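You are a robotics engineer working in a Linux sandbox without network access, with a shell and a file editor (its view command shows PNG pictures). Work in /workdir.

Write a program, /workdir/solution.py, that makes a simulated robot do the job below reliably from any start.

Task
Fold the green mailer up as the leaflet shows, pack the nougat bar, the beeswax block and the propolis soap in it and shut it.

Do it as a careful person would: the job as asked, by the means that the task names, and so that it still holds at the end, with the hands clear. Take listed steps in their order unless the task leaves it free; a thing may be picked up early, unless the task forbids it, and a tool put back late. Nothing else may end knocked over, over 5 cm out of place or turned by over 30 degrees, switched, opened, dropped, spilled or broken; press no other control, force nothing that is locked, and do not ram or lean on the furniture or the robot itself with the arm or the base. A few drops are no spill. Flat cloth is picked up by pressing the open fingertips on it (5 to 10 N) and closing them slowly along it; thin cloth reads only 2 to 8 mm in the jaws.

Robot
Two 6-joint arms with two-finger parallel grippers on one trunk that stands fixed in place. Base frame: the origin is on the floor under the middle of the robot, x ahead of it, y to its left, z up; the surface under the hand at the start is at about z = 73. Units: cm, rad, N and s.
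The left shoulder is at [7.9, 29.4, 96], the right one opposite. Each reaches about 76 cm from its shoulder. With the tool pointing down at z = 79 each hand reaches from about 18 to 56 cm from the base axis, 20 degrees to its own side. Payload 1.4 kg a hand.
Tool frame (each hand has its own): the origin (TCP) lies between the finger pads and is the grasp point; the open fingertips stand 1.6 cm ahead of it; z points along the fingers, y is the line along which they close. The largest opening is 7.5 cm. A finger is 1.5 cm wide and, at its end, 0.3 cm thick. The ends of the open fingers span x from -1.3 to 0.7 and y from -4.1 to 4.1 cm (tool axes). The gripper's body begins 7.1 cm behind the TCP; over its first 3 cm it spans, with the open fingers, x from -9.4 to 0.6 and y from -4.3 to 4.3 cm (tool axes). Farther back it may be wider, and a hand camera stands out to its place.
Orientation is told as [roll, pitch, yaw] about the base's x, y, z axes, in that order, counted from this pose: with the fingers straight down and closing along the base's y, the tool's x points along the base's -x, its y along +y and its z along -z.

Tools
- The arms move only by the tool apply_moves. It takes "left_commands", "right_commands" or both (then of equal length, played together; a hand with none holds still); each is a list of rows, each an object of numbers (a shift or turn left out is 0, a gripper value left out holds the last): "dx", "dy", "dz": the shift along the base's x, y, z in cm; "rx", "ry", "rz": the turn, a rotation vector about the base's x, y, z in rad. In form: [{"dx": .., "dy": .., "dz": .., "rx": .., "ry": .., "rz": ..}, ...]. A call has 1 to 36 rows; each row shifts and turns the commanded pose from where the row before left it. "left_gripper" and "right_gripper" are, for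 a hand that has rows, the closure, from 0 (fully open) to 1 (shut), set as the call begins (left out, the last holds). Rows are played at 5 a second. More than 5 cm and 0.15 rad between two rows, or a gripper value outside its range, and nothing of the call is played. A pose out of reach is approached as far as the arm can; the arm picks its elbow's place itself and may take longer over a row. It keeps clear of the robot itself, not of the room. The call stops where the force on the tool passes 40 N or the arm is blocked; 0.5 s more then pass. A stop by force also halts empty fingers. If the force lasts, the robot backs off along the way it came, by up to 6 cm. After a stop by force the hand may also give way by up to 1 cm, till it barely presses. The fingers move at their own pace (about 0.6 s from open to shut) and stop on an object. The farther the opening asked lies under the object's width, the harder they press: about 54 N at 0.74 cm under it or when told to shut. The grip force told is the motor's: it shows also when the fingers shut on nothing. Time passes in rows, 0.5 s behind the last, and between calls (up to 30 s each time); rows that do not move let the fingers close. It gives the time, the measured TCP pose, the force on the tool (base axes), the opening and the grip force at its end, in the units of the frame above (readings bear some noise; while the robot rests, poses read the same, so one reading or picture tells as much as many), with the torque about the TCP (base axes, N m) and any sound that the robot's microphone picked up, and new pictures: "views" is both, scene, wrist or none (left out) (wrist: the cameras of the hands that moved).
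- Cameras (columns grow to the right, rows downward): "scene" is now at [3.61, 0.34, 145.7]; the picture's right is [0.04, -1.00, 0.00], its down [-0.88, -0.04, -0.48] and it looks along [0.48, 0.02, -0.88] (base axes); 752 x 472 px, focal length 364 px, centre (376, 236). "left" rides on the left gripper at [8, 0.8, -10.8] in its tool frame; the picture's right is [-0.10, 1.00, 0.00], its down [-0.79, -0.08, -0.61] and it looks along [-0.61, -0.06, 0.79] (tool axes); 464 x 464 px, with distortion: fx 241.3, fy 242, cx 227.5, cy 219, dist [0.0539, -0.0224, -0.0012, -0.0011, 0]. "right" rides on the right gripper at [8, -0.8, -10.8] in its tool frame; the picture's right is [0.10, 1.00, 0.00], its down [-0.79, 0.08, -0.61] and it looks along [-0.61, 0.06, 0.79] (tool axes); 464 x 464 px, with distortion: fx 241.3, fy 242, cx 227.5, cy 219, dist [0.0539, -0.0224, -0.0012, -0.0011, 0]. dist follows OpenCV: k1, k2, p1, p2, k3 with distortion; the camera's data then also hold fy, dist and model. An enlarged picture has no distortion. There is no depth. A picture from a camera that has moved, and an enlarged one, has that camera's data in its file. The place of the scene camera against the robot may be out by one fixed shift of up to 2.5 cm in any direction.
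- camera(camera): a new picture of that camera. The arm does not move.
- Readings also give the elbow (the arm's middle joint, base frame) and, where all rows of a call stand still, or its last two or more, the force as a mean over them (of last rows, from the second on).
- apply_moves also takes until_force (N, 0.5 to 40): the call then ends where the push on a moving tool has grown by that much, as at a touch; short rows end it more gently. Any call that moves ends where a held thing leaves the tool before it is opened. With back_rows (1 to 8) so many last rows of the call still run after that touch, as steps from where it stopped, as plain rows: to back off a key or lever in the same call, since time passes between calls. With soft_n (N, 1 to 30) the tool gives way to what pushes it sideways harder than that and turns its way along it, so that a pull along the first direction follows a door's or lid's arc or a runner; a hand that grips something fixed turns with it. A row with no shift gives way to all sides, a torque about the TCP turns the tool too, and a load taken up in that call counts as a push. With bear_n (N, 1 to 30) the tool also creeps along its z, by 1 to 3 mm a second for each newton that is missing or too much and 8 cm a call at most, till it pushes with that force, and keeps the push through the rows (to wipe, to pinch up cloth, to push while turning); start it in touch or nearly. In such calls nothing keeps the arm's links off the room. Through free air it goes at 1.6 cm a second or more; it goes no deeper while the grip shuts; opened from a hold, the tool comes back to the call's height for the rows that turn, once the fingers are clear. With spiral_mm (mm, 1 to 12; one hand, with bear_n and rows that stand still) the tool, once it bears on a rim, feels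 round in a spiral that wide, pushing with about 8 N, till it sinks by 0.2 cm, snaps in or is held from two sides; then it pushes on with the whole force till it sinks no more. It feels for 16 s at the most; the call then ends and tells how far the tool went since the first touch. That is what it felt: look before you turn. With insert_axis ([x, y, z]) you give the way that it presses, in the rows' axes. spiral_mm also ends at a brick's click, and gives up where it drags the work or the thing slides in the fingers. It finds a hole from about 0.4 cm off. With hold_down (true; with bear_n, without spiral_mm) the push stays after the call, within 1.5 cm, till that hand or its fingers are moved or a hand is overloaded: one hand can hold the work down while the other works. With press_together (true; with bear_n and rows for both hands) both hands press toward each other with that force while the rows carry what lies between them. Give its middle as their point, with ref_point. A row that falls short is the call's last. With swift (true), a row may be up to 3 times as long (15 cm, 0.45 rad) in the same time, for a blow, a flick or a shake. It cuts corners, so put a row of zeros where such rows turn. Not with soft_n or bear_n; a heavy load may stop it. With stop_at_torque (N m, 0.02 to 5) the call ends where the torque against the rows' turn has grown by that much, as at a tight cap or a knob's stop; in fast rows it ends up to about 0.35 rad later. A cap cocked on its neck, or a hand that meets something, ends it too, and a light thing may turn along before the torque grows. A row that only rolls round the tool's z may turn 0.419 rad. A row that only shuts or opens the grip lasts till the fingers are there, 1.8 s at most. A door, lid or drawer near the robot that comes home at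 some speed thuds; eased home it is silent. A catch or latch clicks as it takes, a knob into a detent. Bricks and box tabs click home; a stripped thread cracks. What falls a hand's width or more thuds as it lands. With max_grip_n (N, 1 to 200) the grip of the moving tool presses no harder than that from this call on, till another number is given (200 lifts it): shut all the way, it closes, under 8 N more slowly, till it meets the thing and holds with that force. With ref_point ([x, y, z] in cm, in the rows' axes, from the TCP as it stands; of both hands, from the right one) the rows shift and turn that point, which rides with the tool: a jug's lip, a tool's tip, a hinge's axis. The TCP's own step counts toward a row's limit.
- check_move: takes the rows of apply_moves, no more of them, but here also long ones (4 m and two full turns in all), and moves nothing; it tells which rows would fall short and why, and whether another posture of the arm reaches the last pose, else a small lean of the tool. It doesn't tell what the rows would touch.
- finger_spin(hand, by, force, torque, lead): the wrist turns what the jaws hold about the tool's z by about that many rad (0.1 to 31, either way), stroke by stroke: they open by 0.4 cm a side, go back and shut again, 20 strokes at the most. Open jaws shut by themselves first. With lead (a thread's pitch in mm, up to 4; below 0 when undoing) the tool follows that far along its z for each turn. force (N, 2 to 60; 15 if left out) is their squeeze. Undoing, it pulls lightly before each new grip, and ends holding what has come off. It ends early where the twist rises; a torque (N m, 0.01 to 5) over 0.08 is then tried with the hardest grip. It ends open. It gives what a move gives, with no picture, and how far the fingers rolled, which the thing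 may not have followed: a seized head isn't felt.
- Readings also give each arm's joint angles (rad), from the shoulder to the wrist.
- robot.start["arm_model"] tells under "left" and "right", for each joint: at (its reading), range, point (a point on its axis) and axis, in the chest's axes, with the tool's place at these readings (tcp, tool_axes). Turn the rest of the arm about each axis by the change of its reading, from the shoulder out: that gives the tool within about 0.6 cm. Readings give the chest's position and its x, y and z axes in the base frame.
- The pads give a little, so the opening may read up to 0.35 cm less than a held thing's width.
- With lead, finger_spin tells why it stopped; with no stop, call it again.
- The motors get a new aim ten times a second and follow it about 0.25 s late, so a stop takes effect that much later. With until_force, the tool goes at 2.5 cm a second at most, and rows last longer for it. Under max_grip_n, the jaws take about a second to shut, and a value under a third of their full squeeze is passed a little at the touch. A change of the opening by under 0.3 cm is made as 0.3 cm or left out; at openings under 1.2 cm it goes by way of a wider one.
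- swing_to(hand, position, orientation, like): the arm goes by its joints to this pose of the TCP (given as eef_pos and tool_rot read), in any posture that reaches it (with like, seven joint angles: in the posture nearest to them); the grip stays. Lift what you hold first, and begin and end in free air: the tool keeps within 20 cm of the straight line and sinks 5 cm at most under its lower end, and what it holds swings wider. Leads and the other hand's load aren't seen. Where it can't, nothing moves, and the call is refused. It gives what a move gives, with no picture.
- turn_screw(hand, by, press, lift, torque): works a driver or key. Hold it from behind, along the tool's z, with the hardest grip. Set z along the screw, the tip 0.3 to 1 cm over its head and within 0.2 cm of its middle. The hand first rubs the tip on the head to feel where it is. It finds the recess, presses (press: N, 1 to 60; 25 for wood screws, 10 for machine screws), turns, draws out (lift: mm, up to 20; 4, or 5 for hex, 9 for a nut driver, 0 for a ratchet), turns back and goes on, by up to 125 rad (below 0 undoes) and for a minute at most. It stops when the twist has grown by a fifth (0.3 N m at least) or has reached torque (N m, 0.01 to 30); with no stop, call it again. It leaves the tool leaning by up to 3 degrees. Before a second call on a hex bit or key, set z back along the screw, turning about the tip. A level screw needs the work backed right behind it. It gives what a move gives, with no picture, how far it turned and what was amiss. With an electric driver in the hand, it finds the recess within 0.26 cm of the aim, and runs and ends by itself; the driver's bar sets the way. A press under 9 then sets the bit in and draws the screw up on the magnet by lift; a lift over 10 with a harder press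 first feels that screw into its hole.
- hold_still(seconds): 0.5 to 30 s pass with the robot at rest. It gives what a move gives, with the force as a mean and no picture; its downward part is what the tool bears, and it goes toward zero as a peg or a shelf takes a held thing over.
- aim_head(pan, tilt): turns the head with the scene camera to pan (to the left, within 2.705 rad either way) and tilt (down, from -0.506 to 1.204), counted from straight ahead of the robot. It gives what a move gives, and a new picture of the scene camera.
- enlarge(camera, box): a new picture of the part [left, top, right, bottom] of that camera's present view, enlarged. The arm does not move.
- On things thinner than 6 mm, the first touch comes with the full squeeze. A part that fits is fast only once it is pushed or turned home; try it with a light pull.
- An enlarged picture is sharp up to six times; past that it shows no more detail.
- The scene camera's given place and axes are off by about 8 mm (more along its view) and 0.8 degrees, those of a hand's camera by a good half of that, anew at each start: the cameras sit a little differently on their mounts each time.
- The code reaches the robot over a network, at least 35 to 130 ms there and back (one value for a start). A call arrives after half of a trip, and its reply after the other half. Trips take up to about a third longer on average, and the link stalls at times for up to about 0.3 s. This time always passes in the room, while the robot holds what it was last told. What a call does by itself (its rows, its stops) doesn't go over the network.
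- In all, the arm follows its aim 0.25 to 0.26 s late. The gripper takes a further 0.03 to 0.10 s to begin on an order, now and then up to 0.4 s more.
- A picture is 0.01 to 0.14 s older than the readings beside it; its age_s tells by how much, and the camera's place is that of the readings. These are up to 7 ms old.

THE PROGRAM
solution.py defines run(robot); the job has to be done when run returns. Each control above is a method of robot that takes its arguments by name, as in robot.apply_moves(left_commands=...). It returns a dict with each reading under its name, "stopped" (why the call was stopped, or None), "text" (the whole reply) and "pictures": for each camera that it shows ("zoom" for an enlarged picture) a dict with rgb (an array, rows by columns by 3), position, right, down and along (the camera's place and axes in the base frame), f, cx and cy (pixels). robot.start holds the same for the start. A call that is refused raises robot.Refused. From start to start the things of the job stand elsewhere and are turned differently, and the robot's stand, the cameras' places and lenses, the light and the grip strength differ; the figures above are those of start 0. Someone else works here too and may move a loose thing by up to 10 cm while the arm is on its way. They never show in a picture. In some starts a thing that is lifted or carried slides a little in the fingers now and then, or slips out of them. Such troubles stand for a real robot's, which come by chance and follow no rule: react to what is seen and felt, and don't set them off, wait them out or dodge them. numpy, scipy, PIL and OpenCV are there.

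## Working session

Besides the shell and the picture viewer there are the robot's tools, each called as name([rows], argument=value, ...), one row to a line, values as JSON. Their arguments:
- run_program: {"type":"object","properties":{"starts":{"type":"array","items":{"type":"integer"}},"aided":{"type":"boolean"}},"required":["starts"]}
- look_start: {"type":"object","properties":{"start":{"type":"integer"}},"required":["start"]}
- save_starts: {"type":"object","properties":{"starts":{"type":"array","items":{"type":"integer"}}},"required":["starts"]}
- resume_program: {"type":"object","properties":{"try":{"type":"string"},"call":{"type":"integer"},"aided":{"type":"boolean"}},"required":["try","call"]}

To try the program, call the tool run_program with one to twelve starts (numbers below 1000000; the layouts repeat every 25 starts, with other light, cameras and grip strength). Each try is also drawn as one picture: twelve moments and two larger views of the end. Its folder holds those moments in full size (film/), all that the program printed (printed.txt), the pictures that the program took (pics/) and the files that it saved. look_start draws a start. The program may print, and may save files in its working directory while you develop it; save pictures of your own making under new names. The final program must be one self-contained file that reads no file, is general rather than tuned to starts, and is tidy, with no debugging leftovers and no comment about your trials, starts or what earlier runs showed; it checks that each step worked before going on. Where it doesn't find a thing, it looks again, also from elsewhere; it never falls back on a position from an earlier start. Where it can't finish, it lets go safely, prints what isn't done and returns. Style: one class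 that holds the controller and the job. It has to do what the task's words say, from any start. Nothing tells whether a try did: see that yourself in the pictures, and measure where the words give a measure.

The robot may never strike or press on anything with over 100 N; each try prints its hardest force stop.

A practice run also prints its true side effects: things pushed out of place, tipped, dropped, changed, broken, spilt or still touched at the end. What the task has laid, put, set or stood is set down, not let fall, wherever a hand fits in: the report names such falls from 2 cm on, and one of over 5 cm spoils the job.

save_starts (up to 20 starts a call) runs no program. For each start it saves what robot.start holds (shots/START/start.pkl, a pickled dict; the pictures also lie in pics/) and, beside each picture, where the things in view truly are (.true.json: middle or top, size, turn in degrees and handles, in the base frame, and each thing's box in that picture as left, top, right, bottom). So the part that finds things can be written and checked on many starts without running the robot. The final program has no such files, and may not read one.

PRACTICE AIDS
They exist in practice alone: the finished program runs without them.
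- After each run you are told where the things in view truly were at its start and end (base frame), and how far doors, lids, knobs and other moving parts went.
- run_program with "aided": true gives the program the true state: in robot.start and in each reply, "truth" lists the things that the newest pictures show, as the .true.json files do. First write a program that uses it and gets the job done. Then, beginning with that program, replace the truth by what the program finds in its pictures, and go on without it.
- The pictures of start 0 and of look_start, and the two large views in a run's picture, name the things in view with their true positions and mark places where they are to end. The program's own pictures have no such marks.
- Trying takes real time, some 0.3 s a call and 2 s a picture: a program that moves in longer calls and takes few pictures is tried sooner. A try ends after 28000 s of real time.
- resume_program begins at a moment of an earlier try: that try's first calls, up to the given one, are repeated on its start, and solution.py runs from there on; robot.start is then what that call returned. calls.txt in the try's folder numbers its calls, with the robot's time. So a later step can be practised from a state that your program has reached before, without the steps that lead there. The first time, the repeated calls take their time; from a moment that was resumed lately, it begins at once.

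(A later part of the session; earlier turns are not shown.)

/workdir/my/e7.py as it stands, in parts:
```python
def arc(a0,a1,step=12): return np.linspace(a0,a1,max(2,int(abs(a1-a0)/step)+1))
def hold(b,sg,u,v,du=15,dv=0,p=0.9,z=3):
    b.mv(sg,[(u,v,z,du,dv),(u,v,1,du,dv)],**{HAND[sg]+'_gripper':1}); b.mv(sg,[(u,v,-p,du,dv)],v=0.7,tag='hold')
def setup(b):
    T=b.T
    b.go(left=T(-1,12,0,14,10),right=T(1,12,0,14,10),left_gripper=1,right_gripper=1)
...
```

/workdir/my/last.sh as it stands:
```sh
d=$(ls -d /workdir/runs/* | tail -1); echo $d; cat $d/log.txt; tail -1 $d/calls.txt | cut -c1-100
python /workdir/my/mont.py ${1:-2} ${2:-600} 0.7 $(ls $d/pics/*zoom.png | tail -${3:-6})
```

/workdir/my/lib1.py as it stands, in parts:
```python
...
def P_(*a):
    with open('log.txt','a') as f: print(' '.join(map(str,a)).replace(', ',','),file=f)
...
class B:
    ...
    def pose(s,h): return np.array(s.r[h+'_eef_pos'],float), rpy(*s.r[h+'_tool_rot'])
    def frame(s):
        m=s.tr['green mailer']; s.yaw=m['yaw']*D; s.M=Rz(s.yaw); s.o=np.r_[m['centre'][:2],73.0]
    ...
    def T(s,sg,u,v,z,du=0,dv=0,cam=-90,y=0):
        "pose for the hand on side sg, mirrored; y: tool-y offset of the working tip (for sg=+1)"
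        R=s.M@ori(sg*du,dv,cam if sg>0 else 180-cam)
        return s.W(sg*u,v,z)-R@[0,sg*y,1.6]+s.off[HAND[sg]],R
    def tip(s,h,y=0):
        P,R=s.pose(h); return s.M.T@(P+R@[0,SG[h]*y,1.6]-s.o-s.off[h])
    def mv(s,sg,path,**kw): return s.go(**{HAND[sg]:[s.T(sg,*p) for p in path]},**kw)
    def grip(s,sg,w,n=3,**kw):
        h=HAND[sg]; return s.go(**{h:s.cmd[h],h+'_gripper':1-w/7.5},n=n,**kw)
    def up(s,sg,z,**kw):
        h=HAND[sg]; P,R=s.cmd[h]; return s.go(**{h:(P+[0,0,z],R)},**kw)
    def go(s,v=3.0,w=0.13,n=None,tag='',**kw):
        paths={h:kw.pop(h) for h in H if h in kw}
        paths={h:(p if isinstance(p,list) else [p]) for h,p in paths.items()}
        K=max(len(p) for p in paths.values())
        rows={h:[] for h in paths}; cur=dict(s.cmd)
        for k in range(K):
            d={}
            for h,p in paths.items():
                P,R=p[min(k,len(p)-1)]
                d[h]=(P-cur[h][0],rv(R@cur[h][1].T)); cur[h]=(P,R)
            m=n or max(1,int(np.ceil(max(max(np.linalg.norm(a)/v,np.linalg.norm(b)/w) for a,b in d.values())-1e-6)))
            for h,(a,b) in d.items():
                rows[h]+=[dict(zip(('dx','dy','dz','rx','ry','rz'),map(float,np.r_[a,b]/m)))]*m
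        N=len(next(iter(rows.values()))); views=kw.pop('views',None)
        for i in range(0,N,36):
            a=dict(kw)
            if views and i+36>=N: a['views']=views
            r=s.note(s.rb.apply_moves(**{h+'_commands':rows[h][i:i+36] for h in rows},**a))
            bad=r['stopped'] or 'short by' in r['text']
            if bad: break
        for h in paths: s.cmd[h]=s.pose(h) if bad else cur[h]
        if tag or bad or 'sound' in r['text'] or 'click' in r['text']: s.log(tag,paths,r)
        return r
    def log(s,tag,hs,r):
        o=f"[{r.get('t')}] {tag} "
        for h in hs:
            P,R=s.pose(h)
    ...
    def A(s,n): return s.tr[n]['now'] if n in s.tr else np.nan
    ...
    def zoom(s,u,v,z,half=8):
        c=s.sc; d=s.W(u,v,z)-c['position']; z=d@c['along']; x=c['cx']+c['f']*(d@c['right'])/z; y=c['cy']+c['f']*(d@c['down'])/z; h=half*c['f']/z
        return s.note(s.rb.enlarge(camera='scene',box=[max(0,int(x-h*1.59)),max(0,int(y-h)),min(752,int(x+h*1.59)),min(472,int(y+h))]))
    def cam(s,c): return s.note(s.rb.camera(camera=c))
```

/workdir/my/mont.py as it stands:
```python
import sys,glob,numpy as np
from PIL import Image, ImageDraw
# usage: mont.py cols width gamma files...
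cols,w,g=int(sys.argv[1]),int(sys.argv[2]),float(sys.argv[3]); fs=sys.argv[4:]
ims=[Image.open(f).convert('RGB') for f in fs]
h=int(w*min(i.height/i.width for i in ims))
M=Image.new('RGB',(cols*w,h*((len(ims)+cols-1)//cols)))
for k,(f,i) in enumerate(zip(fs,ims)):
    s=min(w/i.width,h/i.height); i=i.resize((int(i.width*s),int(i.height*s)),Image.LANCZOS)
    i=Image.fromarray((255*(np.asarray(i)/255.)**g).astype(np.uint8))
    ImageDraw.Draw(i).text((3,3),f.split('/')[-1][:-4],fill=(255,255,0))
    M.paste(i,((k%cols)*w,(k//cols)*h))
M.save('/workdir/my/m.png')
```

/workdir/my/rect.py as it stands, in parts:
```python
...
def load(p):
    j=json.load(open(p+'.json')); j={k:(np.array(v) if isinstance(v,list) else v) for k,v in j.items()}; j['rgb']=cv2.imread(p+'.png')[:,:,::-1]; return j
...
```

```bash
cd /workdir; bash my/last.sh
```

```text
/workdir/runs/021_start10
[16.9] hold l:[-0.56,-0.13,0.08] e[0.41,-0.12,0.75] F[-4,-2,8] w0.0  | M[0.4,-0.0,0.1] 0 t0 
front a 0.9 1.1 (1.01,0.09)(0.63,0.09)(-0.29,0.83) | M[0.1,0.1,0.1] 1 t0 
front a 1.3 0.7 (0.70,0.07)(0.14,0.09)(-0.80,0.85) | M[0.1,0.3,0.1] 1 t0 F=1
front a 1.7 0.5 (0.51,0.08)(-0.21,0.09)(-1.07,0.95) | M[0.1,0.4,0.1] 3 t0 F=1
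front a 1.3 1.1 (1.11,0.10)(-0.13,0.09)(-0.88,0.84) | M[0.0,0.2,0.1] 2 t0 
front b 0.9 1.1 (1.09,0.08)(0.59,0.07)(0.11,0.20)(-0.50,0.93) | M[0.0,0.0,0.1] 0 t0 F=1
front b 1.3 0.7 (0.70,0.05)(-0.01,0.06)(-0.17,0.19)(-0.83,0.81) | M[0.0,0.2,0.1] 1 t0 F=1
front b 1.7 0.5 (0.47,0.13)(0.06,0.04)(-0.34,0.17)(-1.28,0.92) | M[0.0,0.2,0.1] 3 t0 F=1
front b 1.3 1.1 (1.19,0.03)(-0.04,0.06)(-0.20,0.25)(-0.74,0.95) | M[-0.1,0.1,0.1] 1 t0 F=1
front c 0.9 1.1 (1.26,0.10)(0.06,0.08)(-0.02,0.22)(-0.41,1.09) | M[0.0,0.0,0.1] 1 t0 F=1
front c 1.3 0.7 (0.74,0.06)(-0.27,0.10)(-0.43,0.26)(-0.83,0.89) | M[0.0,0.2,0.1] 2 t0 F=1
front c 1.7 0.5 (-0.08,0.81)(-0.79,0.27)(-0.83,0.32)(-1.34,0.87) | M[-0.1,0.0,0.1] 0 t0 
front c 1.3 1.1 (1.17,0.01)(-0.03,0.03)(-0.33,0.24)(-0.74,0.94) | M[0.0,0.1,0.1] 2 t0 F=1
[119.8]  r:[10.55,12.96,5.49] e[0.0,0.0,0.0] F[0,-2,0] w7.5  <right hand out of reach,approached as far as the arm can=row 19 (row 19: the arm can't take that pose from this posture; short by 2.3 cm and 0.0 ra | M[-0.1,0.0,0.1] 2 t0 F=1
[123.1] hold l:[-5.71,14.87,0.03] e[0.27,-0.12,0.72] F[-5,-4,7] w0.0  | M[0.0,0.0,0.2] 2 t0 F=1
[123.9]  r:[10.88,12.59,5.29] e[0.0,0.0,0.0] F[1,-3,1] w7.5  <right hand out of reach,approached as far as the arm can=row 1 (row 1: the arm can't take that pose from this posture; short by 2.4 cm and 0.017 ra | M[0.0,0.0,0.2] 0 t0 F=1
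[124.8]  r:[10.68,12.63,4.61] e[0.0,0.0,0.0] F[0,-2,0] w7.5  <right hand out of reach,approached as far as the arm can=row 2 (row 2: the arm can't take that pose from this posture; short by 0.6 cm and 0.0 rad) | M[0.0,0.0,0.2] 0 t0 F=1
[126.0]  r:[10.18,12.63,4.13] e[0.0,0.0,0.0] F[0,0,0] w7.5  <right hand out of reach,approached as far as the arm can=row 3 (row 3: the arm can't take that pose from this posture; short by 0.4 cm and 0.0 rad) | M[0.0,0.0,0.2] 0 t0 F=1
[127.0]  r:[9.86,12.57,3.94] e[0.0,0.0,0.0] F[0,-1,1] w7.5  <right hand out of reach,approached as far as the arm can=row 2 (row 2: the arm can't take that pose from this posture; short by 0.6 cm and 0.0 rad) | M[0.0,0.0,0.2] 0 t0 F=1
wing a 0.9 1.1 (3.24,4.11)(2.73,3.62)(2.42,3.42) | M[0.0,0.0,0.2] 0 t0 F=1
[127.8]  r:[9.76,12.58,3.78] e[0.0,0.0,0.0] F[0,-1,1] w7.5  <right hand out of reach,approached as far as the arm can=row 1 (row 1: the arm can't take that pose from this posture; short by 1.2 cm and 0.0 rad) | M[0.0,0.0,0.2] 0 t0 F=1
[128.5]  r:[9.74,12.58,3.6] e[0.0,0.0,0.0] F[0,-1,0] w7.5  <right hand out of reach,approached as far as the arm can=row 1 (row 1: the arm can't take that pose from this posture; short by 1.6 cm and 0.017 ra | M[0.0,0.0,0.2] 0 t0 F=1
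[129.5]  r:[9.61,12.68,3.21] e[0.0,0.0,0.0] F[1,0,1] w7.5  <right hand out of reach,approached as far as the arm can=row 2 (row 2: the arm can't take that pose from this posture; short by 0.7 cm and 0.0 rad) | M[0.0,0.0,0.2] 0 t0 F=1
[130.5]  r:[9.37,12.68,2.96] e[0.0,0.0,0.0] F[1,0,1] w7.5  <right hand out of reach,approached as far as the arm can=row 2 (row 2: the arm can't take that pose from this posture; short by 0.6 cm and 0.0 rad) | M[0.0,0.0,0.2] 0 t0 F=1
[131.5]  r:[9.06,12.68,2.77] e[0.0,0.0,0.0] F[0,0,0] w7.5  <right hand out of reach,approached as far as the arm can=row 2 (row 2: the arm can't take that pose from this posture; short by 0.5 cm and 0.0 rad) | M[0.0,0.0,0.2] 0 t0 F=1
wing a 1.3 0.7 (2.16,2.68)(1.92,2.43)(1.61,2.24) | M[0.0,0.0,0.2] 0 t0 F=1
[132.3]  r:[9.05,12.75,2.54] e[0.0,0.0,0.0] F[0,0,1] w7.5  <right hand out of reach,approached as far as the arm can=row 1 (row 1: the arm can't take that pose from this posture; short by 1.4 cm and 0.0 rad) | M[0.0,0.0,0.2] 0 t0 F=1
[133.0]  r:[8.99,12.76,2.55] e[0.0,0.0,0.0] F[1,1,0] w7.5  <right hand out of reach,approached as far as the arm can=row 1 (row 1: the arm can't take that pose from this posture; short by 2.6 cm and 0.017 ra | M[0.0,0.0,0.2] 0 t0 F=1
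[133.8]  r:[9.01,12.81,2.41] e[0.0,0.0,0.0] F[0,-1,1] w7.5  <right hand out of reach,approached as far as the arm can=row 1 (row 1: the arm can't take that pose from this posture; short by 0.6 cm and 0.0 rad) | M[0.0,0.0,0.2] 0 t0 F=1
[135.0]  r:[8.56,12.83,2.04] e[0.0,0.0,0.0] F[0,0,1] w7.5  <right hand out of reach,approached as far as the arm can=row 3 (row 3: the arm can't take that pose from this posture; short by 0.5 cm and 0.0 rad) | M[0.1,-0.0,0.2] 0 t0 F=1
[136.0]  r:[8.18,12.92,1.95] e[0.0,0.0,0.0] F[0,0,1] w7.5  <right hand out of reach,approached as far as the arm can=row 2 (row 2: the arm can't take that pose from this posture; short by 0.6 cm and 0.0 rad) | M[0.1,-0.0,0.2] 0 t0 F=1
wing a 1.7 0.5 (1.56,1.87)(1.11,1.50)(0.73,1.41) | M[0.1,-0.0,0.2] 0 t0 F=1
[136.8]  r:[8.18,12.97,1.92] e[0.0,0.0,0.0] F[0,-1,2] w7.5  <right hand out of reach,approached as far as the arm can=row 1 (row 1: the arm can't take that pose from this posture; short by 1.0 cm and 0.0 rad) | M[0.1,-0.0,0.2] 0 t0 F=1
[137.5]  r:[8.15,13.04,1.92] e[0.0,0.0,0.0] F[0,-1,2] w7.5  <right hand out of reach,approached as far as the arm can=row 1 (row 1: the arm can't take that pose from this posture; short by 2.1 cm and 0.017 ra | M[0.0,0.0,0.2] 0 t0 F=1
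[138.3]  r:[8.2,13.05,1.86] e[0.0,0.0,0.0] F[0,-2,3] w7.5  <right hand out of reach,approached as far as the arm can=row 1 (row 1: the arm can't take that pose from this posture; short by 0.6 cm and 0.0 rad) | M[0.0,0.0,0.2] 0 t0 F=1
[139.3]  r:[8.0,13.0,1.51] e[0.0,0.0,0.0] F[0,2,0] w7.5  <right hand out of reach,approached as far as the arm can=row 2 (row 2: the arm can't take that pose from this posture; short by 0.5 cm and 0.0 rad) | M[0.0,0.0,0.2] 0 t0 F=1
[140.1]  r:[7.99,12.85,1.24] e[0.0,0.0,0.0] F[0,5,-2] w7.5  <right hand out of reach,approached as far as the arm can=row 1 (row 1: the arm can't take that pose from this posture; short by 0.5 cm and 0.0 rad) | M[0.0,0.0,0.2] 0 t0 F=1
wing a 1.3 1.1 (0.75,1.31)(0.55,1.00)(0.55,0.72) | M[0.0,0.0,0.2] 0 t0 F=1
[140.9]  r:[7.99,12.81,1.19] e[0.0,0.0,0.0] F[0,1,-2] w7.5  <right hand out of reach,approached as far as the arm can=row 1 (row 1: the arm can't take that pose from this posture; short by 1.1 cm and 0.0 rad) | M[0.0,0.0,0.2] 0 t0 F=1
[141.7]  r:[8.06,12.77,1.29] e[0.0,0.0,0.0] F[0,1,0] w7.5  <right hand out of reach,approached as far as the arm can=row 1 (row 1: the arm can't take that pose from this posture; short by 2.4 cm and 0.017 ra | M[0.0,0.0,0.2] 0 t0 F=1
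[142.5]  r:[8.02,13.05,1.36] e[0.0,0.0,0.0] F[0,-1,1] w7.5  <right hand out of reach,approached as far as the arm can=row 1 (row 1: the arm can't take that pose from this posture; short by 0.4 cm and 0.0 rad) | M[0.0,0.0,0.2] 0 t0 F=1
[143.3]  r:[8.04,13.09,1.25] e[0.0,0.0,0.0] F[0,-1,1] w7.5  <right hand out of reach,approached as far as the arm can=row 1 (row 1: the arm can't take that pose from this posture; short by 0.3 cm and 0.0 rad) | M[0.0,0.0,0.2] 0 t0 F=1
[148.8]  r:[7.27,13.1,1.02] e[0.0,0.0,0.0] F[0,0,2] w7.5  <right hand out of reach,approached as far as the arm can=row 25 (row 25: the arm can't take that pose from this posture; short by 0.3 cm and 0.0 ra | M[0.0,0.0,0.2] 0 t0 F=1
[149.6]  r:[7.27,13.1,1.02] e[0.0,0.0,0.0] F[-1,-2,1] w7.5  <right hand out of reach,approached as far as the arm can=row 1 (row 1: the arm can't take that pose from this posture; short by 0.3 cm and 0.0 rad) | M[0.0,0.0,0.2] 0 t0 F=1
wing b 0.9 1.1 (0.58,0.85)(0.60,0.74)(-0.18,0.49)(-0.18,0.49) | M[0.0,0.0,0.2] 0 t0 F=1
[150.4]  r:[7.31,13.12,1.05] e[0.0,0.0,0.0] F[0,-1,2] w7.5  <right hand out of reach,approached as far as the arm can=row 1 (row 1: the arm can't take that pose from this posture; short by 1.3 cm and 0.017 ra | M[0.0,0.0,0.2] 0 t0 F=1
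[151.2]  r:[7.42,13.06,0.97] e[0.0,0.0,0.0] F[0,-2,1] w7.5  <right hand out of reach,approached as far as the arm can=row 1 (row 1: the arm can't take that pose from this posture; short by 2.1 cm and 0.017 ra | M[0.0,0.0,0.2] 0 t0 F=1
[151.9]  r:[7.43,13.09,0.98] e[0.0,0.0,0.0] F[-1,1,0] w7.5  <right hand out of reach,approached as far as the arm can=row 1 (row 1: the arm can't take that pose from this posture; short by 0.6 cm and 0.0 rad) | M[0.0,0.0,0.2] 0 t0 F=1
[152.7]  r:[7.41,13.06,0.95] e[0.0,0.0,0.0] F[1,0,0] w7.5  <right hand out of reach,approached as far as the arm can=row 1 (row 1: the arm can't take that pose from this posture; short by 0.3 cm and 0.0 rad) | M[0.0,0.0,0.2] 0 t0 F=1
[156.7]  r:[6.94,12.92,0.9] e[0.0,0.0,0.0] F[1,0,0] w7.5  <right hand out of reach,approached as far as the arm can=row 17 (row 17: the arm can't take that pose from this posture; short by 0.3 cm and 0.0 ra | M[0.0,0.0,0.2] 0 t0 F=1
[157.5]  r:[6.88,12.91,0.93] e[0.0,0.0,0.0] F[0,0,0] w7.5  <right hand out of reach,approached as far as the arm can=row 1 (row 1: the arm can't take that pose from this posture; short by 0.3 cm and 0.0 rad) | M[0.0,0.0,0.2] 0 t0 F=1
wing b 1.3 0.7 (-0.02,0.44)(-0.04,0.42)(-0.51,0.37)(-0.57,0.40) | M[0.0,0.0,0.2] 0 t0 F=1
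[158.3]  r:[7.01,12.94,0.9] e[0.0,0.0,0.0] F[0,0,-1] w7.5  <right hand out of reach,approached as far as the arm can=row 1 (row 1: the arm can't take that pose from this posture; short by 1.3 cm and 0.0 rad) | M[0.0,0.0,0.2] 0 t0 F=1
[159.0]  r:[7.08,12.89,0.87] e[0.0,0.0,0.0] F[1,0,0] w7.5  <right hand out of reach,approached as far as the arm can=row 1 (row 1: the arm can't take that pose from this posture; short by 2.4 cm and 0.017 ra | M[0.0,0.0,0.2] 0 t0 F=1
[159.8]  r:[7.08,12.89,0.86] e[0.0,0.0,0.0] F[1,1,1] w7.5  <right hand out of reach,approached as far as the arm can=row 1 (row 1: the arm can't take that pose from this posture; short by 0.5 cm and 0.0 rad) | M[0.0,0.0,0.2] 0 t0 F=1
[160.6]  r:[7.08,12.88,0.85] e[0.0,0.0,0.0] F[0,0,0] w7.5  <right hand out of reach,approached as far as the arm can=row 1 (row 1: the arm can't take that pose from this posture; short by 0.4 cm and 0.0 rad) | M[0.0,0.0,0.2] 0 t0 F=1
[162.0]  r:[7.03,12.93,0.89] e[0.0,0.0,0.0] F[0,0,-1] w7.5  <right hand out of reach,approached as far as the arm can=row 4 (row 4: the arm can't take that pose from this posture; short by 0.3 cm and 0.0 rad) | M[0.0,0.0,0.2] 0 t0 F=1
[162.7]  r:[7.04,12.91,0.85] e[0.0,0.0,0.0] F[0,0,1] w7.5  <right hand out of reach,approached as far as the arm can=row 1 (row 1: the arm can't take that pose from this posture; short by 0.4 cm and 0.0 rad) | M[0.0,0.0,0.2] 0 t0 F=1
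wing b 1.7 0.5 (-0.37,0.33)(-0.37,0.32)(-0.42,0.35)(-0.41,0.31) | M[0.0,0.0,0.2] 0 t0 F=1
[163.5]  r:[7.09,12.94,0.9] e[0.0,0.0,0.0] F[0,1,-1] w7.5  <right hand out of reach,approached as far as the arm can=row 1 (row 1: the arm can't take that pose from this posture; short by 1.2 cm and 0.0 rad) | M[0.0,0.0,0.2] 0 t0 F=1
[164.3]  r:[7.15,12.94,0.9] e[0.0,0.0,0.0] F[-1,-1,0] w7.5  <right hand out of reach,approached as far as the arm can=row 1 (row 1: the arm can't take that pose from this posture; short by 2.7 cm and 0.017 ra | M[0.0,0.0,0.2] 0 t0 F=1
[165.1]  r:[7.21,12.95,0.88] e[0.0,0.0,0.0] F[0,0,0] w7.5  <right hand out of reach,approached as far as the arm can=row 1 (row 1: the arm can't take that pose from this posture; short by 0.6 cm and 0.0 rad) | M[0.0,0.0,0.2] 0 t0 F=1
[165.8]  r:[7.2,12.94,0.86] e[0.0,0.0,0.0] F[1,-1,0] w7.5  <right hand out of reach,approached as far as the arm can=row 1 (row 1: the arm can't take that pose from this posture; short by 0.4 cm and 0.0 rad) | M[0.0,0.0,0.2] 0 t0 F=1
[167.4]  r:[7.13,12.83,0.81] e[0.0,0.0,0.0] F[0,2,1] w7.5  <right hand out of reach,approached as far as the arm can=row 5 (row 5: the arm can't take that pose from this posture; short by 0.3 cm and 0.0 rad) | M[0.0,0.0,0.2] 0 t0 F=1
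[168.2]  r:[7.13,12.82,0.81] e[0.0,0.0,0.0] F[-1,2,-1] w7.5  <right hand out of reach,approached as far as the arm can=row 1 (row 1: the arm can't take that pose from this posture; short by 0.4 cm and 0.0 rad) | M[0.0,0.0,0.2] 0 t0 F=1
wing b 1.3 1.1 (-0.24,0.35)(-0.25,0.33)(-0.32,0.28)(-0.32,0.28) | M[0.0,0.0,0.2] 0 t0 F=1
[169.0]  r:[7.13,12.82,0.81] e[0.0,0.0,0.0] F[0,3,1] w7.5  <right hand out of reach,approached as far as the arm can=row 1 (row 1: the arm can't take that pose from this posture; short by 1.3 cm and 0.0 rad) | M[0.0,0.0,0.2] 0 t0 F=1
[170.0]  r:[7.32,12.85,1.07] e[0.0,0.0,0.0] F[0,-4,2] w7.5  <right hand out of reach,approached as far as the arm can=row 1 (row 1: the arm can't take that pose from this posture; short by 1.9 cm and 0.017 ra | M[0.0,0.0,0.2] 0 t0 F=1
[170.9]  r:[7.48,12.85,0.91] e[0.0,0.0,0.0] F[1,-3,1] w7.5  <right hand out of reach,approached as far as the arm can=row 1 (row 1: the arm can't take that pose from this posture; short by 0.5 cm and 0.0 rad) | M[0.0,0.0,0.2] 0 t0 F=1
[171.8]  r:[7.41,12.86,0.91] e[0.0,0.0,0.0] F[0,-3,1] w7.5  <right hand out of reach,approached as far as the arm can=row 1 (row 1: the arm can't take that pose from this posture; short by 0.3 cm and 0.0 rad) | M[0.0,0.0,0.2] 0 t0 F=1
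[173.4]  r:[7.45,12.88,0.91] e[0.0,0.0,0.0] F[1,-1,0] w7.5  <right hand out of reach,approached as far as the arm can=row 5 (row 5: the arm can't take that pose from this posture; short by 0.3 cm and 0.0 rad) | M[0.0,0.0,0.2] 0 t0 F=1
[174.1]  r:[7.46,12.84,0.81] e[0.0,0.0,0.0] F[1,-2,1] w7.5  <right hand out of reach,approached as far as the arm can=row 1 (row 1: the arm can't take that pose from this posture; short by 0.4 cm and 0.0 rad) | M[0.0,0.0,0.2] 0 t0 F=1
wing c 0.9 1.1 (0.03,0.39)(-0.04,0.39)(0.01,0.39)(0.02,0.29) | M[0.0,0.0,0.2] 0 t0 F=1
[174.9]  r:[7.49,12.85,0.79] e[0.0,0.0,0.0] F[0,-1,0] w7.5  <right hand out of reach,approached as far as the arm can=row 1 (row 1: the arm can't take that pose from this posture; short by 1.2 cm and 0.0 rad) | M[0.0,0.0,0.2] 0 t0 F=1
[175.7]  r:[7.61,12.84,0.95] e[0.0,0.0,0.0] F[-1,0,1] w7.5  <right hand out of reach,approached as far as the arm can=row 1 (row 1: the arm can't take that pose from this posture; short by 1.5 cm and 0.017 ra | M[0.0,0.0,0.2] 0 t0 F=1
[176.5]  r:[7.69,12.87,0.91] e[0.0,0.0,0.0] F[0,0,0] w7.5  <right hand out of reach,approached as far as the arm can=row 1 (row 1: the arm can't take that pose from this posture; short by 0.5 cm and 0.0 rad) | M[0.0,0.0,0.2] 0 t0 F=1
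[177.2]  r:[7.68,12.81,0.77] e[0.0,0.0,0.0] F[-1,0,0] w7.5  <right hand out of reach,approached as far as the arm can=row 1 (row 1: the arm can't take that pose from this posture; short by 0.4 cm and 0.0 rad) | M[0.0,0.0,0.2] 0 t0 F=1
[178.8]  r:[7.53,12.82,0.74] e[0.0,0.0,0.0] F[-1,0,2] w7.5  <right hand out of reach,approached as far as the arm can=row 5 (row 5: the arm can't take that pose from this posture; short by 0.3 cm and 0.0 rad) | M[0.0,0.0,0.2] 0 t0 F=1
[179.6]  r:[7.53,12.82,0.74] e[0.0,0.0,0.0] F[0,0,1] w7.5  <right hand out of reach,approached as far as the arm can=row 1 (row 1: the arm can't take that pose from this posture; short by 0.3 cm and 0.0 rad) | M[0.0,0.0,0.2] 0 t0 F=1
wing c 1.3 0.7 (0.25,0.39)(0.23,0.25)(0.09,0.22)(0.09,0.22) | M[0.0,0.0,0.2] 0 t0 F=1
[180.4]  r:[7.53,12.82,0.74] e[0.0,0.0,0.0] F[0,-1,1] w7.5  <right hand out of reach,approached as far as the arm can=row 1 (row 1: the arm can't take that pose from this posture; short by 1.1 cm and 0.0 rad) | M[0.0,0.0,0.2] 0 t0 F=1
[181.1]  r:[7.63,12.84,0.78] e[0.0,0.0,0.0] F[0,1,1] w7.5  <right hand out of reach,approached as far as the arm can=row 1 (row 1: the arm can't take that pose from this posture; short by 1.5 cm and 0.0 rad) | M[0.0,0.0,0.2] 0 t0 F=1
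[181.9]  r:[7.63,12.84,0.78] e[0.0,0.0,0.0] F[0,1,1] w7.5  <right hand out of reach,approached as far as the arm can=row 1 (row 1: the arm can't take that pose from this posture; short by 0.6 cm and 0.0 rad) | M[0.0,0.0,0.2] 0 t0 F=1
[182.9]  r:[7.48,12.78,0.75] e[0.0,0.0,0.0] F[0,0,1] w7.5  <right hand out of reach,approached as far as the arm can=row 2 (row 2: the arm can't take that pose from this posture; short by 0.5 cm and 0.0 rad) | M[0.0,0.0,0.2] 0 t0 F=1
[187.1]  r:[7.35,12.77,0.71] e[0.0,0.0,0.0] F[2,0,3] w7.5  <right hand out of reach,approached as far as the arm can=row 18 (row 18: the arm can't take that pose from this posture; short by 0.4 cm and 0.0 ra | M[0.0,0.0,0.2] 0 t0 F=1
[187.8]  r:[7.33,12.78,0.71] e[0.0,0.0,0.0] F[1,0,1] w7.5  <right hand out of reach,approached as far as the arm can=row 1 (row 1: the arm can't take that pose from this posture; short by 0.3 cm and 0.0 rad) | M[0.0,0.0,0.2] 0 t0 F=1
wing c 1.7 0.5 (0.19,0.26)(0.03,0.23)(-0.09,0.22)(-0.11,0.22) | M[0.0,0.0,0.2] 0 t0 F=1
[188.6]  r:[7.37,12.78,0.71] e[0.0,0.0,0.0] F[0,0,3] w7.5  <right hand out of reach,approached as far as the arm can=row 1 (row 1: the arm can't take that pose from this posture; short by 1.3 cm and 0.0 rad) | M[0.0,0.0,0.2] 0 t0 F=1
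[189.4]  r:[7.57,12.85,0.76] e[0.0,0.0,0.0] F[0,0,0] w7.5  <right hand out of reach,approached as far as the arm can=row 1 (row 1: the arm can't take that pose from this posture; short by 1.5 cm and 0.017 ra | M[0.0,0.0,0.2] 0 t0 F=1
[190.2]  r:[7.66,12.87,0.77] e[0.0,0.0,0.0] F[2,0,1] w7.5  <right hand out of reach,approached as far as the arm can=row 1 (row 1: the arm can't take that pose from this posture; short by 0.4 cm and 0.0 rad) | M[0.0,0.0,0.2] 0 t0 F=1
[190.9]  r:[7.61,12.85,0.75] e[0.0,0.0,0.0] F[0,0,1] w7.5  <right hand out of reach,approached as far as the arm can=row 1 (row 1: the arm can't take that pose from this posture; short by 0.3 cm and 0.0 rad) | M[0.0,0.1,0.2] 0 t0 F=1
[195.7]  r:[7.15,13.06,0.7] e[0.0,0.0,0.0] F[0,0,2] w7.5  <right hand out of reach,approached as far as the arm can=row 21 (row 21: the arm can't take that pose from this posture; short by 0.3 cm and 0.0 ra | M[0.0,0.1,0.2] 0 t0 F=1
[196.5]  r:[7.15,13.07,0.71] e[0.0,0.0,0.0] F[1,0,3] w7.5  <right hand out of reach,approached as far as the arm can=row 1 (row 1: the arm can't take that pose from this posture; short by 0.4 cm and 0.0 rad) | M[0.0,0.1,0.2] 0 t0 F=1
wing c 1.3 1.1 (0.22,0.26)(0.17,0.24)(-0.29,0.20)(-0.29,0.21) | M[0.0,0.1,0.2] 0 t0 F=1
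[197.3]  r:[7.16,13.07,0.74] e[0.0,0.0,0.0] F[1,0,2] w7.5  <right hand out of reach,approached as far as the arm can=row 1 (row 1: the arm can't take that pose from this posture; short by 1.2 cm and 0.017 ra | M[0.0,0.1,0.2] 0 t0 F=1
154 197.3 s enlarge
```

```bash
cd /workdir
python - <<'E'
s=open('/workdir/my/lib1.py').read()
s=s.replace("s.log(tag,paths,r)\n        return r","s.log(tag,paths,r)\n        if 'short by' in r['text']:\n            s.nshort=getattr(s,'nshort',0)+1\n            if s.nshort>2: raise RuntimeError('reach')\n        return r")
s+='''
def arc(a0,a1,step=12): return np.linspace(a0,a1,max(2,int(abs(a1-a0)/step)+1))
def hold(b,sg,u,v,du=15,dv=0,p=0.7,z=3,tag=''):
    b.mv(sg,[(u,v,z,du,dv),(u,v,1,du,dv)],**{HAND[sg]+'_gripper':1}); b.mv(sg,[(u,v,-p,du,dv)],v=0.7,tag=tag)
'''
open('/workdir/my/lib1.py','w').write(s)
E
sed -i 's#cat $d/log.txt#cut -c1-230 $d/log.txt | head -70#' my/last.sh
cat > my/e9.py <<'E'
def run(robot):
    b=B(robot)
    def catch(sg,name,E,n,L,o,over,spd,tries=3):
        E=np.array(E,float); n=np.array(n,float); y=o[3]; h=HAND[sg]; out=''
        for k in range(tries):
            b.frame()
            def p(d,z): return (*(E+n*d),z,*o)
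            def m(): q=b.tip(h,y)*[sg,1,1]; return f'({(q[:2]-E)@n:.2f},{q[2]:.2f})'
            b.mv(sg,[p(0.7,1.5)],**{h+'_gripper':1-2*abs(y)/7.5}); b.mv(sg,[p(0.7,-0.2)],v=0.7)
            b.mv(sg,[p(-over,-0.2)],v=0.4); out+=m()
            b.mv(sg,[p(-over,0.1)],n=1) if spd<0 else 0
            zt=1.5
            b.mv(sg,[p(-over-0.3,zt)],v=abs(spd)); out+=m()+f'={b.A(name):.1f}'
            b.mv(sg,[p(1.2,zt+0.2)],v=1.5); out+=f'>{b.A(name):.1f}  '
            if b.A(name)>4: break
        P_(name,o,over,spd,out); b.up(sg,4)
    for sg in(1,-1):
        s=HAND[sg]+' '
        if sg<0: b.up(-1,4); b.mv(1,[(8,0,6,25)])
        for v,nm,lean,over,spd in((-6.4,'front ear',8,1.3,0.9 if sg>0 else 0.4),(6.4,'back ear',14 if sg>0 else 4,1.3,0.9)):
            hold(b,-sg,4,v,25); b.mv(sg,[(14,v,4,lean,0,-90,-3.75)]); b.cam(HAND[sg])
            catch(sg,s+nm,(12.3,v),(1,0),4.3,(lean,0,-90,-3.75),over,spd); b.up(-sg,3)
        hold(b,-sg,3,15,25,-22); b.mv(sg,[(14,15,4,8,-18,-90,-3.75)]); b.cam(HAND[sg])
        catch(sg,s+'lid wing',(11.16,15),(1,0),3.95,(8,-18,-90,-3.75),1.3,0.9); b.up(-sg,3)
        hold(b,-sg,4,-2,25); b.mv(sg,[(20,-2.5,4,8,0,-90,-3.75)]); b.cam(HAND[sg])
        catch(sg,s+'outer wall',(18.45,-2.5),(1,0),10,(8,0,-90,-3.75),1.3,0.9); b.up(-sg,3)
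        b.mv(sg,[(12,0,6,25)])
    hold(b,-1,0,0,35); b.mv(1,[(10,-6,6,0,-8,0,3.75)]);b.cam('right')
    catch(1,'front wall',(5.5,-9.45),(0,-1),4.8,(0,-8,0,3.75),1.3,0.9)
E
cat my/lib1.py my/e9.py > solution.py
```

```text
(no output)
```

resume_program(try="runs/020_start10", call=8, aided=true)

```text
start 10: the program ran to its end; ended at 215 s after 183 calls; force stops 0; side effects: parcel is still touched; picture: runs/022_start10/film.png
truly, at the start (base frame, cm): green mailer middle [41.4, -1.3, 73.1], turned -98.0 degrees; nougat bar middle [40.6, 29.1, 73.8], turned -138.0 degrees; green mailer inside top [41.8, -1.3, 73.3], turned -98.0 degrees; beeswax block middle [58.7, 29.0, 73.8], turned -22.0 degrees; propolis soap middle [34.1, -27.5, 73.9], turned 160.0 degrees; green mailer right front ear middle [33.2, -10.2, 73.1], turned to -0.0 degrees (shut 90.0, open 0.0); green mailer front wall middle [34.4, -0.3, 73.1], turned to 0.0 degrees (shut 90.0, open 0.0); green mailer left front ear middle [35.9, 9.6, 73.1], turned to -0.0 degrees (shut 90.0, open 0.0); green mailer left inner wall middle [43.6, 14.7, 73.1], turned to 0.0 degrees (shut 90.0, open 0.0); green mailer left wall top middle [43.2, 12.1, 73.1], turned to -0.0 degrees (shut 90.0, open 0.0); green mailer right outer wall middle [39.9, -11.9, 73.1], turned to -0.0 degrees (shut 90.0, open 0.0); green mailer left outer wall middle [42.9, 9.4, 73.1], turned to -0.0 degrees (shut 90.0, open 0.0); green mailer right wall top middle [39.5, -14.6, 73.1], turned to -0.0 degrees (shut 90.0, open 0.0); green mailer right inner wall middle [39.2, -17.2, 73.1], turned to 0.0 degrees (shut 90.0, open 0.0); green mailer left back ear middle [49.6, 7.7, 73.1], turned to 0.0 degrees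 (shut 90.0, open 0.0); green mailer right back ear middle [46.9, -12.1, 73.1], turned to 0.0 degrees (shut 90.0, open 0.0)
truly, at the end (base frame, cm): green mailer middle [39.4, -0.8, 73.1], turned -90.0 degrees; nougat bar middle [40.6, 29.1, 73.8], turned -138.0 degrees; green mailer inside top [39.8, -0.8, 73.3], turned -90.0 degrees; propolis soap middle [34.1, -27.5, 73.9], turned 160.0 degrees; green mailer front wall middle [32.4, -0.9, 73.2], turned to 0.0 degrees (shut 90.0, open 0.0); green mailer back wall middle [46.5, -0.8, 73.1], turned to 0.0 degrees (shut 90.0, open 0.0); green mailer right front ear middle [32.6, -10.8, 73.2], turned to 0.3 degrees (shut 90.0, open 0.0); green mailer left outer wall middle [39.3, 9.9, 73.2], turned to 0.0 degrees (shut 90.0, open 0.0); green mailer left front ear middle [32.4, 9.1, 73.3], turned to 5.5 degrees (shut 90.0, open 0.0); green mailer left back ear middle [46.2, 9.2, 73.3], turned to 4.3 degrees (shut 90.0, open 0.0); green mailer right outer wall middle [39.5, -11.6, 73.2], turned to 0.0 degrees (shut 90.0, open 0.0); green mailer left wall top middle [39.3, 12.7, 73.2], turned to 0.8 degrees (shut 90.0, open 0.0); green mailer right wall top middle [39.5, -14.3, 73.2], turned to 0.8 degrees (shut 90.0, open 0.0); green mailer right back ear middle [46.4, -10.7, 73.2], turned to 0.1 degrees (shut 90.0, open 0.0); green mailer lid middle [53.4, -0.7, 73.2], turned to 0.0 degrees (shut 90.0, open 0.0); green mailer right inner wall middle [39.5, -16.9, 73.2], turned to 1.0 degrees (shut 90.0, open 0.0)
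truly, parts that move: green mailer right front ear turns from 90 (shut) to 0 (open) degrees: -0 at the start, -0 to 1.1 on the way, 0.3 at the end; green mailer front wall turns from 90 (shut) to 0 (open) degrees: 0 at the start, 0 to 0 on the way, 0 at the end; green mailer left front ear turns from 90 (shut) to 0 (open) degrees: -0 at the start, -0 to 22.4 on the way, 5.5 at the end; green mailer left inner wall turns from 90 (shut) to 0 (open) degrees: 0 at the start, 0 to 4.2 on the way, 0.9 at the end; green mailer left wall top turns from 90 (shut) to 0 (open) degrees: -0 at the start, -0 to 4.9 on the way, 0.8 at the end; green mailer right outer wall turns from 90 (shut) to 0 (open) degrees: -0 at the start, -0 to 5.7 on the way, 0 at the end; green mailer left outer wall turns from 90 (shut) to 0 (open) degrees: -0 at the start, -0 to 5.7 on the way, 0 at the end; green mailer right wall top turns from 90 (shut) to 0 (open) degrees: -0 at the start, -0 to 3.6 on the way, 0.8 at the end
```

```bash
cd /workdir; bash my/last.sh 2>&1 | head -30
```

```text
/workdir/runs/022_start10
right front ear (8,0,-90,-3.75) 1.3 0.9 (-0.03,-0.01)(-1.36,1.49)=1.1>1.1  (-0.03,0.01)(-1.10,1.48)=0.1>0.1  (0.24,-0.02)(-1.41,1.48)=0.3>0.3  
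right back ear (14,0,-90,-3.75) 1.3 0.9 (0.19,0.03)(-0.72,1.25)=13.9>0.0  (-0.01,0.03)(-0.75,1.31)=14.3>0.0  (0.20,0.01)(-0.75,1.38)=15.7>0.0  
right lid wing (8,-18,-90,-3.75) 1.3 0.9 (0.27,0.10)(-1.04,1.20)=0.1>0.1  (0.19,0.10)(-1.23,1.52)=0.0>0.0  (0.18,0.11)(-1.07,1.22)=0.0>0.0  
right outer wall (8,0,-90,-3.75) 1.3 0.9 (-0.47,-0.06)(-0.58,1.29)=4.7>0.1  (-0.39,-0.11)(-0.69,1.21)=5.2>0.2  (-0.27,-0.08)(-0.67,1.37)=5.7>0.0  
left front ear (8,0,-90,-3.75) 1.3 0.4 (0.12,-0.00)(-0.34,1.49)=19.4>3.3  (0.19,0.01)(-0.45,1.48)=22.4>5.5  
left back ear (4,0,-90,-3.75) 1.3 0.9 (-0.28,0.02)(-0.46,1.40)=17.3>1.7  (-0.33,0.05)(-0.61,1.51)=20.7>4.3  
left lid wing (8,-18,-90,-3.75) 1.3 0.9 (0.13,0.05)(-0.69,1.23)=0.0>0.0  (0.18,0.09)(-0.47,1.15)=13.0>0.0  (0.31,0.08)(-0.71,1.26)=0.0>0.0  
left outer wall (8,0,-90,-3.75) 1.3 0.9 (0.14,-0.07)(-0.35,1.44)=4.6>0.1  (-0.24,0.01)(-0.40,1.63)=5.7>-0.0  (-0.15,-0.05)(-0.33,1.47)=5.4>-0.0  
front wall (0,-8,0,3.75) 1.3 0.9 (0.57,0.08)(0.02,1.20)=0.0>0.0  (0.54,0.06)(0.13,1.28)=0.0>0.0  (0.59,0.07)(0.30,1.21)=0.0>0.0  
191 215.4 s apply_moves
```

```bash
cd /workdir; ls runs/022*/film runs/022*/pics | tr '\n' ' '; python my/mont.py 2 800 0.7 $(ls runs/022*/film/* | tail -4)
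```

```text
runs/022_start10/film: 00_13s.png 01_24s.png 02_41s.png 03_52s.png 04_69s.png 05_87s.png 06_104s.png 07_123s.png 08_144s.png 09_161s.png 10_191s.png 11_215s.png  runs/022_start10/pics: 011_zoom.json 011_zoom.png 012_scene.json 012_scene.png 017_right.json 017_right.png 042_right.json 042_right.png 067_right.json 067_right.png 092_right.json 092_right.png 120_left.json 120_left.png 139_left.json 139_left.png 157_left.json 157_left.png 181_left.json 181_left.png 205_right.json 205_right.png 
```

View /workdir/my/m.png

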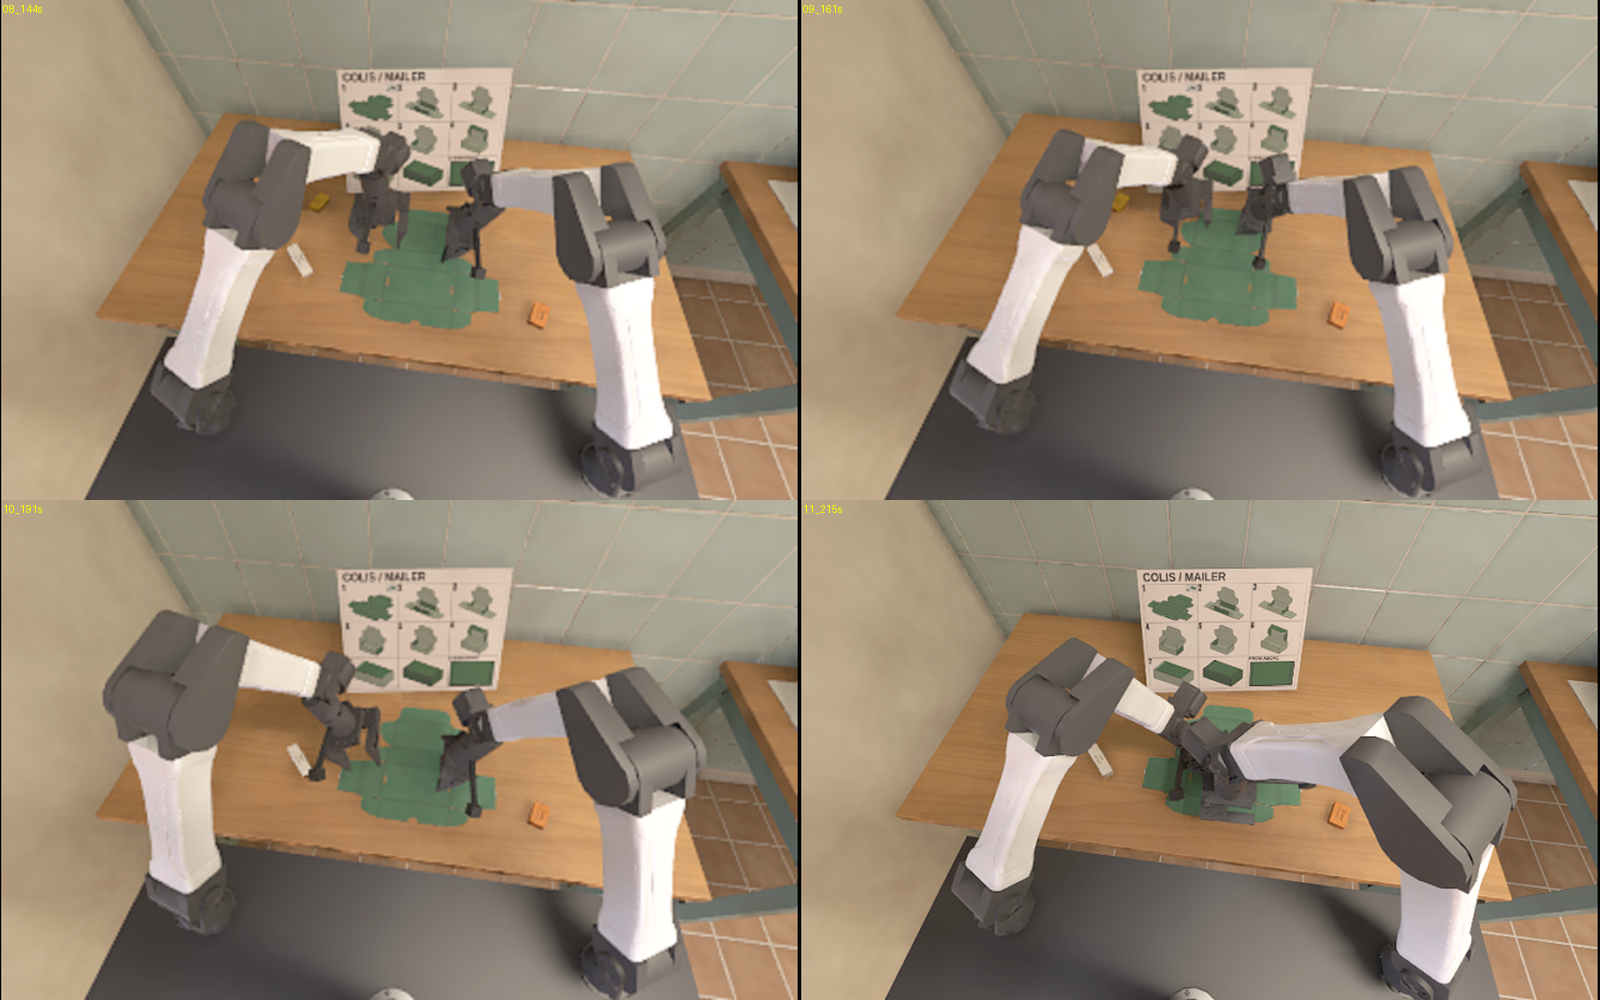

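```bash
cd /workdir; cat > my/e10.py <<'E'
import json
def run(robot):
    b=B(robot)
    b.go(left=(np.array([28,38,98.]),b.cmd['left'][1]))
    P=np.array([38,-2,100.]); d=P+[0,-10,0]-b.sc['position']; d/=np.linalg.norm(d)
    z=np.array([0,1.,0]); z-=d*(z@d); z/=np.linalg.norm(z); out=[]
    for x in (-d,-np.cross(d,z)):
        R=np.array([x,np.cross(z,x),z]).T
        for g in (1,0):
            b.go(right=(P,R),right_gripper=g); b.grip(1,7.5*(1-g),n=4)
            q=b.M.T@(P-8*z-b.o); b.zoom(*q,12); p,r=b.pose('right'); out.append([p.tolist(),r.tolist()])
    json.dump(out,open('poses.json','w'))
E
cat my/lib1.py my/e10.py > solution.py
cat > my/hview.py <<'E'
import json,glob,numpy as np,cv2
d=sorted(glob.glob('/workdir/runs/*'))[-1]; ps=json.load(open(d+'/poses.json')); T=[]
for k,((P,R),f) in enumerate(zip(ps,sorted(glob.glob(d+'/pics/*zoom.png')))):
    c=json.load(open(f[:-3]+'json')); im=cv2.imread(f); P=np.array(P);R=np.array(R)
    a=1 if k<2 else 0; S=26
    Z,A=np.meshgrid(np.arange(-26,4,1/S),np.arange(-11,11,1/S))
    Q=np.zeros(Z.shape+(3,)); Q[...,2]=Z; Q[...,a]=A
    if a==1: Q[...,0]=-3
    W=Q@R.T+P-c['position']; z=W@c['along']; u=c['cx']+c['f']*(W@c['right'])/z; v=c['cy']+c['f']*(W@c['down'])/z
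    o=(255*(cv2.remap(im,u.astype('f4'),v.astype('f4'),1)/255.)**0.55).astype('u1')
    for zz in range(-26,4,2):
        cv2.putText(o,str(zz),(int((zz+26)*S),10),0,0.35,(0,0,255))
        for aa in range(-10,11,2): cv2.circle(o,(int((zz+26)*S),int((aa+11)*S)),1,(0,255,255),-1)
    for aa in range(-10,11,2): cv2.putText(o,'xy'[a]+str(aa),(2,int((aa+11)*S)),0,0.35,(0,0,255))
    T.append(o)
cv2.imwrite('/workdir/my/m.png',np.vstack([np.hstack(T[:2]),np.hstack(T[2:])]))
E
```

```text
(no output)
```

resume_program(try="runs/020_start10", call=8, aided=true)

```text
start 10: the program ran to its end; ended at 32 s after 14 calls; force stops 0; side effects: none; picture: runs/023_start10/film.png
truly, at the start (base frame, cm): green mailer middle [41.4, -1.3, 73.1], turned -98.0 degrees; nougat bar middle [40.6, 29.1, 73.8], turned -138.0 degrees; green mailer inside top [41.8, -1.3, 73.3], turned -98.0 degrees; beeswax block middle [58.7, 29.0, 73.8], turned -22.0 degrees; propolis soap middle [34.1, -27.5, 73.9], turned 160.0 degrees; green mailer right front ear middle [33.2, -10.2, 73.1], turned to -0.0 degrees (shut 90.0, open 0.0); green mailer front wall middle [34.4, -0.3, 73.1], turned to 0.0 degrees (shut 90.0, open 0.0); green mailer left front ear middle [35.9, 9.6, 73.1], turned to -0.0 degrees (shut 90.0, open 0.0); green mailer left inner wall middle [43.6, 14.7, 73.1], turned to 0.0 degrees (shut 90.0, open 0.0); green mailer left wall top middle [43.2, 12.1, 73.1], turned to -0.0 degrees (shut 90.0, open 0.0); green mailer right outer wall middle [39.9, -11.9, 73.1], turned to -0.0 degrees (shut 90.0, open 0.0); green mailer left outer wall middle [42.9, 9.4, 73.1], turned to -0.0 degrees (shut 90.0, open 0.0); green mailer right wall top middle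 [39.5, -14.6, 73.1], turned to -0.0 degrees (shut 90.0, open 0.0); green mailer right inner wall middle [39.2, -17.2, 73.1], turned to 0.0 degrees (shut 90.0, open 0.0); green mailer left back ear middle [49.6, 7.7, 73.1], turned to 0.0 degrees (shut 90.0, open 0.0); green mailer right back ear middle [46.9, -12.1, 73.1], turned to 0.0 degrees (shut 90.0, open 0.0)
truly, at the end (base frame, cm): green mailer middle [37.8, -0.1, 73.2], turned -90.0 degrees; nougat bar middle [40.6, 29.1, 73.8], turned -138.0 degrees; green mailer inside top [38.2, -0.1, 73.3], turned -90.0 degrees; beeswax block middle [58.7, 29.0, 73.8], turned -22.0 degrees; propolis soap middle [34.1, -27.5, 73.9], turned 160.0 degrees; green mailer back wall middle [44.9, -0.1, 73.2], turned to 0.0 degrees (shut 90.0, open 0.0); green mailer front wall middle [30.8, -0.1, 73.2], turned to 0.0 degrees (shut 90.0, open 0.0); green mailer right outer wall middle [37.8, -10.9, 73.2], turned to 0.0 degrees (shut 90.0, open 0.0); green mailer right back ear middle [44.7, -10.1, 73.2], turned to 0.0 degrees (shut 90.0, open 0.0); green mailer right front ear middle [30.9, -10.1, 73.2], turned to 0.0 degrees (shut 90.0, open 0.0); green mailer right wall top middle [37.8, -13.6, 73.2], turned to 0.2 degrees (shut 90.0, open 0.0); green mailer left outer wall middle [37.8, 10.6, 73.1], turned to -0.0 degrees (shut 90.0, open 0.0); green mailer left back ear middle [44.7, 9.8, 73.2], turned to 0.0 degrees (shut 90.0, open 0.0); green mailer left front ear middle [30.9, 9.8, 73.2], turned to 0.0 degrees (shut 90.0, open 0.0); green mailer lid middle [51.8, -0.2, 73.2], turned to -0.0 degrees (shut 90.0, open 0.0); green mailer right inner wall middle [37.8, -16.3, 73.2], turned to -0.0 degrees (shut 90.0,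 open 0.0)
truly, parts that move: green mailer right front ear turns from 90 (shut) to 0 (open) degrees: -0 at the start, -0 to -0 on the way, 0 at the end; green mailer front wall turns from 90 (shut) to 0 (open) degrees: 0 at the start, 0 to 0 on the way, 0 at the end; green mailer left front ear turns from 90 (shut) to 0 (open) degrees: -0 at the start, -0 to -0 on the way, 0 at the end; green mailer left inner wall turns from 90 (shut) to 0 (open) degrees: 0 at the start, 0 to 0 on the way, -0 at the end; green mailer left wall top turns from 90 (shut) to 0 (open) degrees: -0 at the start, -0 to 0.1 on the way, 0.1 at the end; green mailer right outer wall turns from 90 (shut) to 0 (open) degrees: -0 at the start, -0 to -0 on the way, 0 at the end; green mailer left outer wall turns from 90 (shut) to 0 (open) degrees: -0 at the start, -0 to -0 on the way, -0 at the end; green mailer right wall top turns from 90 (shut) to 0 (open) degrees: -0 at the start, -0 to 0.2 on the way, 0.2 at the end
```

```bash
cd /workdir; cat runs/023*/log.txt | cut -c1-300; python my/hview.py
```

```text
cat: 'runs/023*/log.txt': No such file or directory
```

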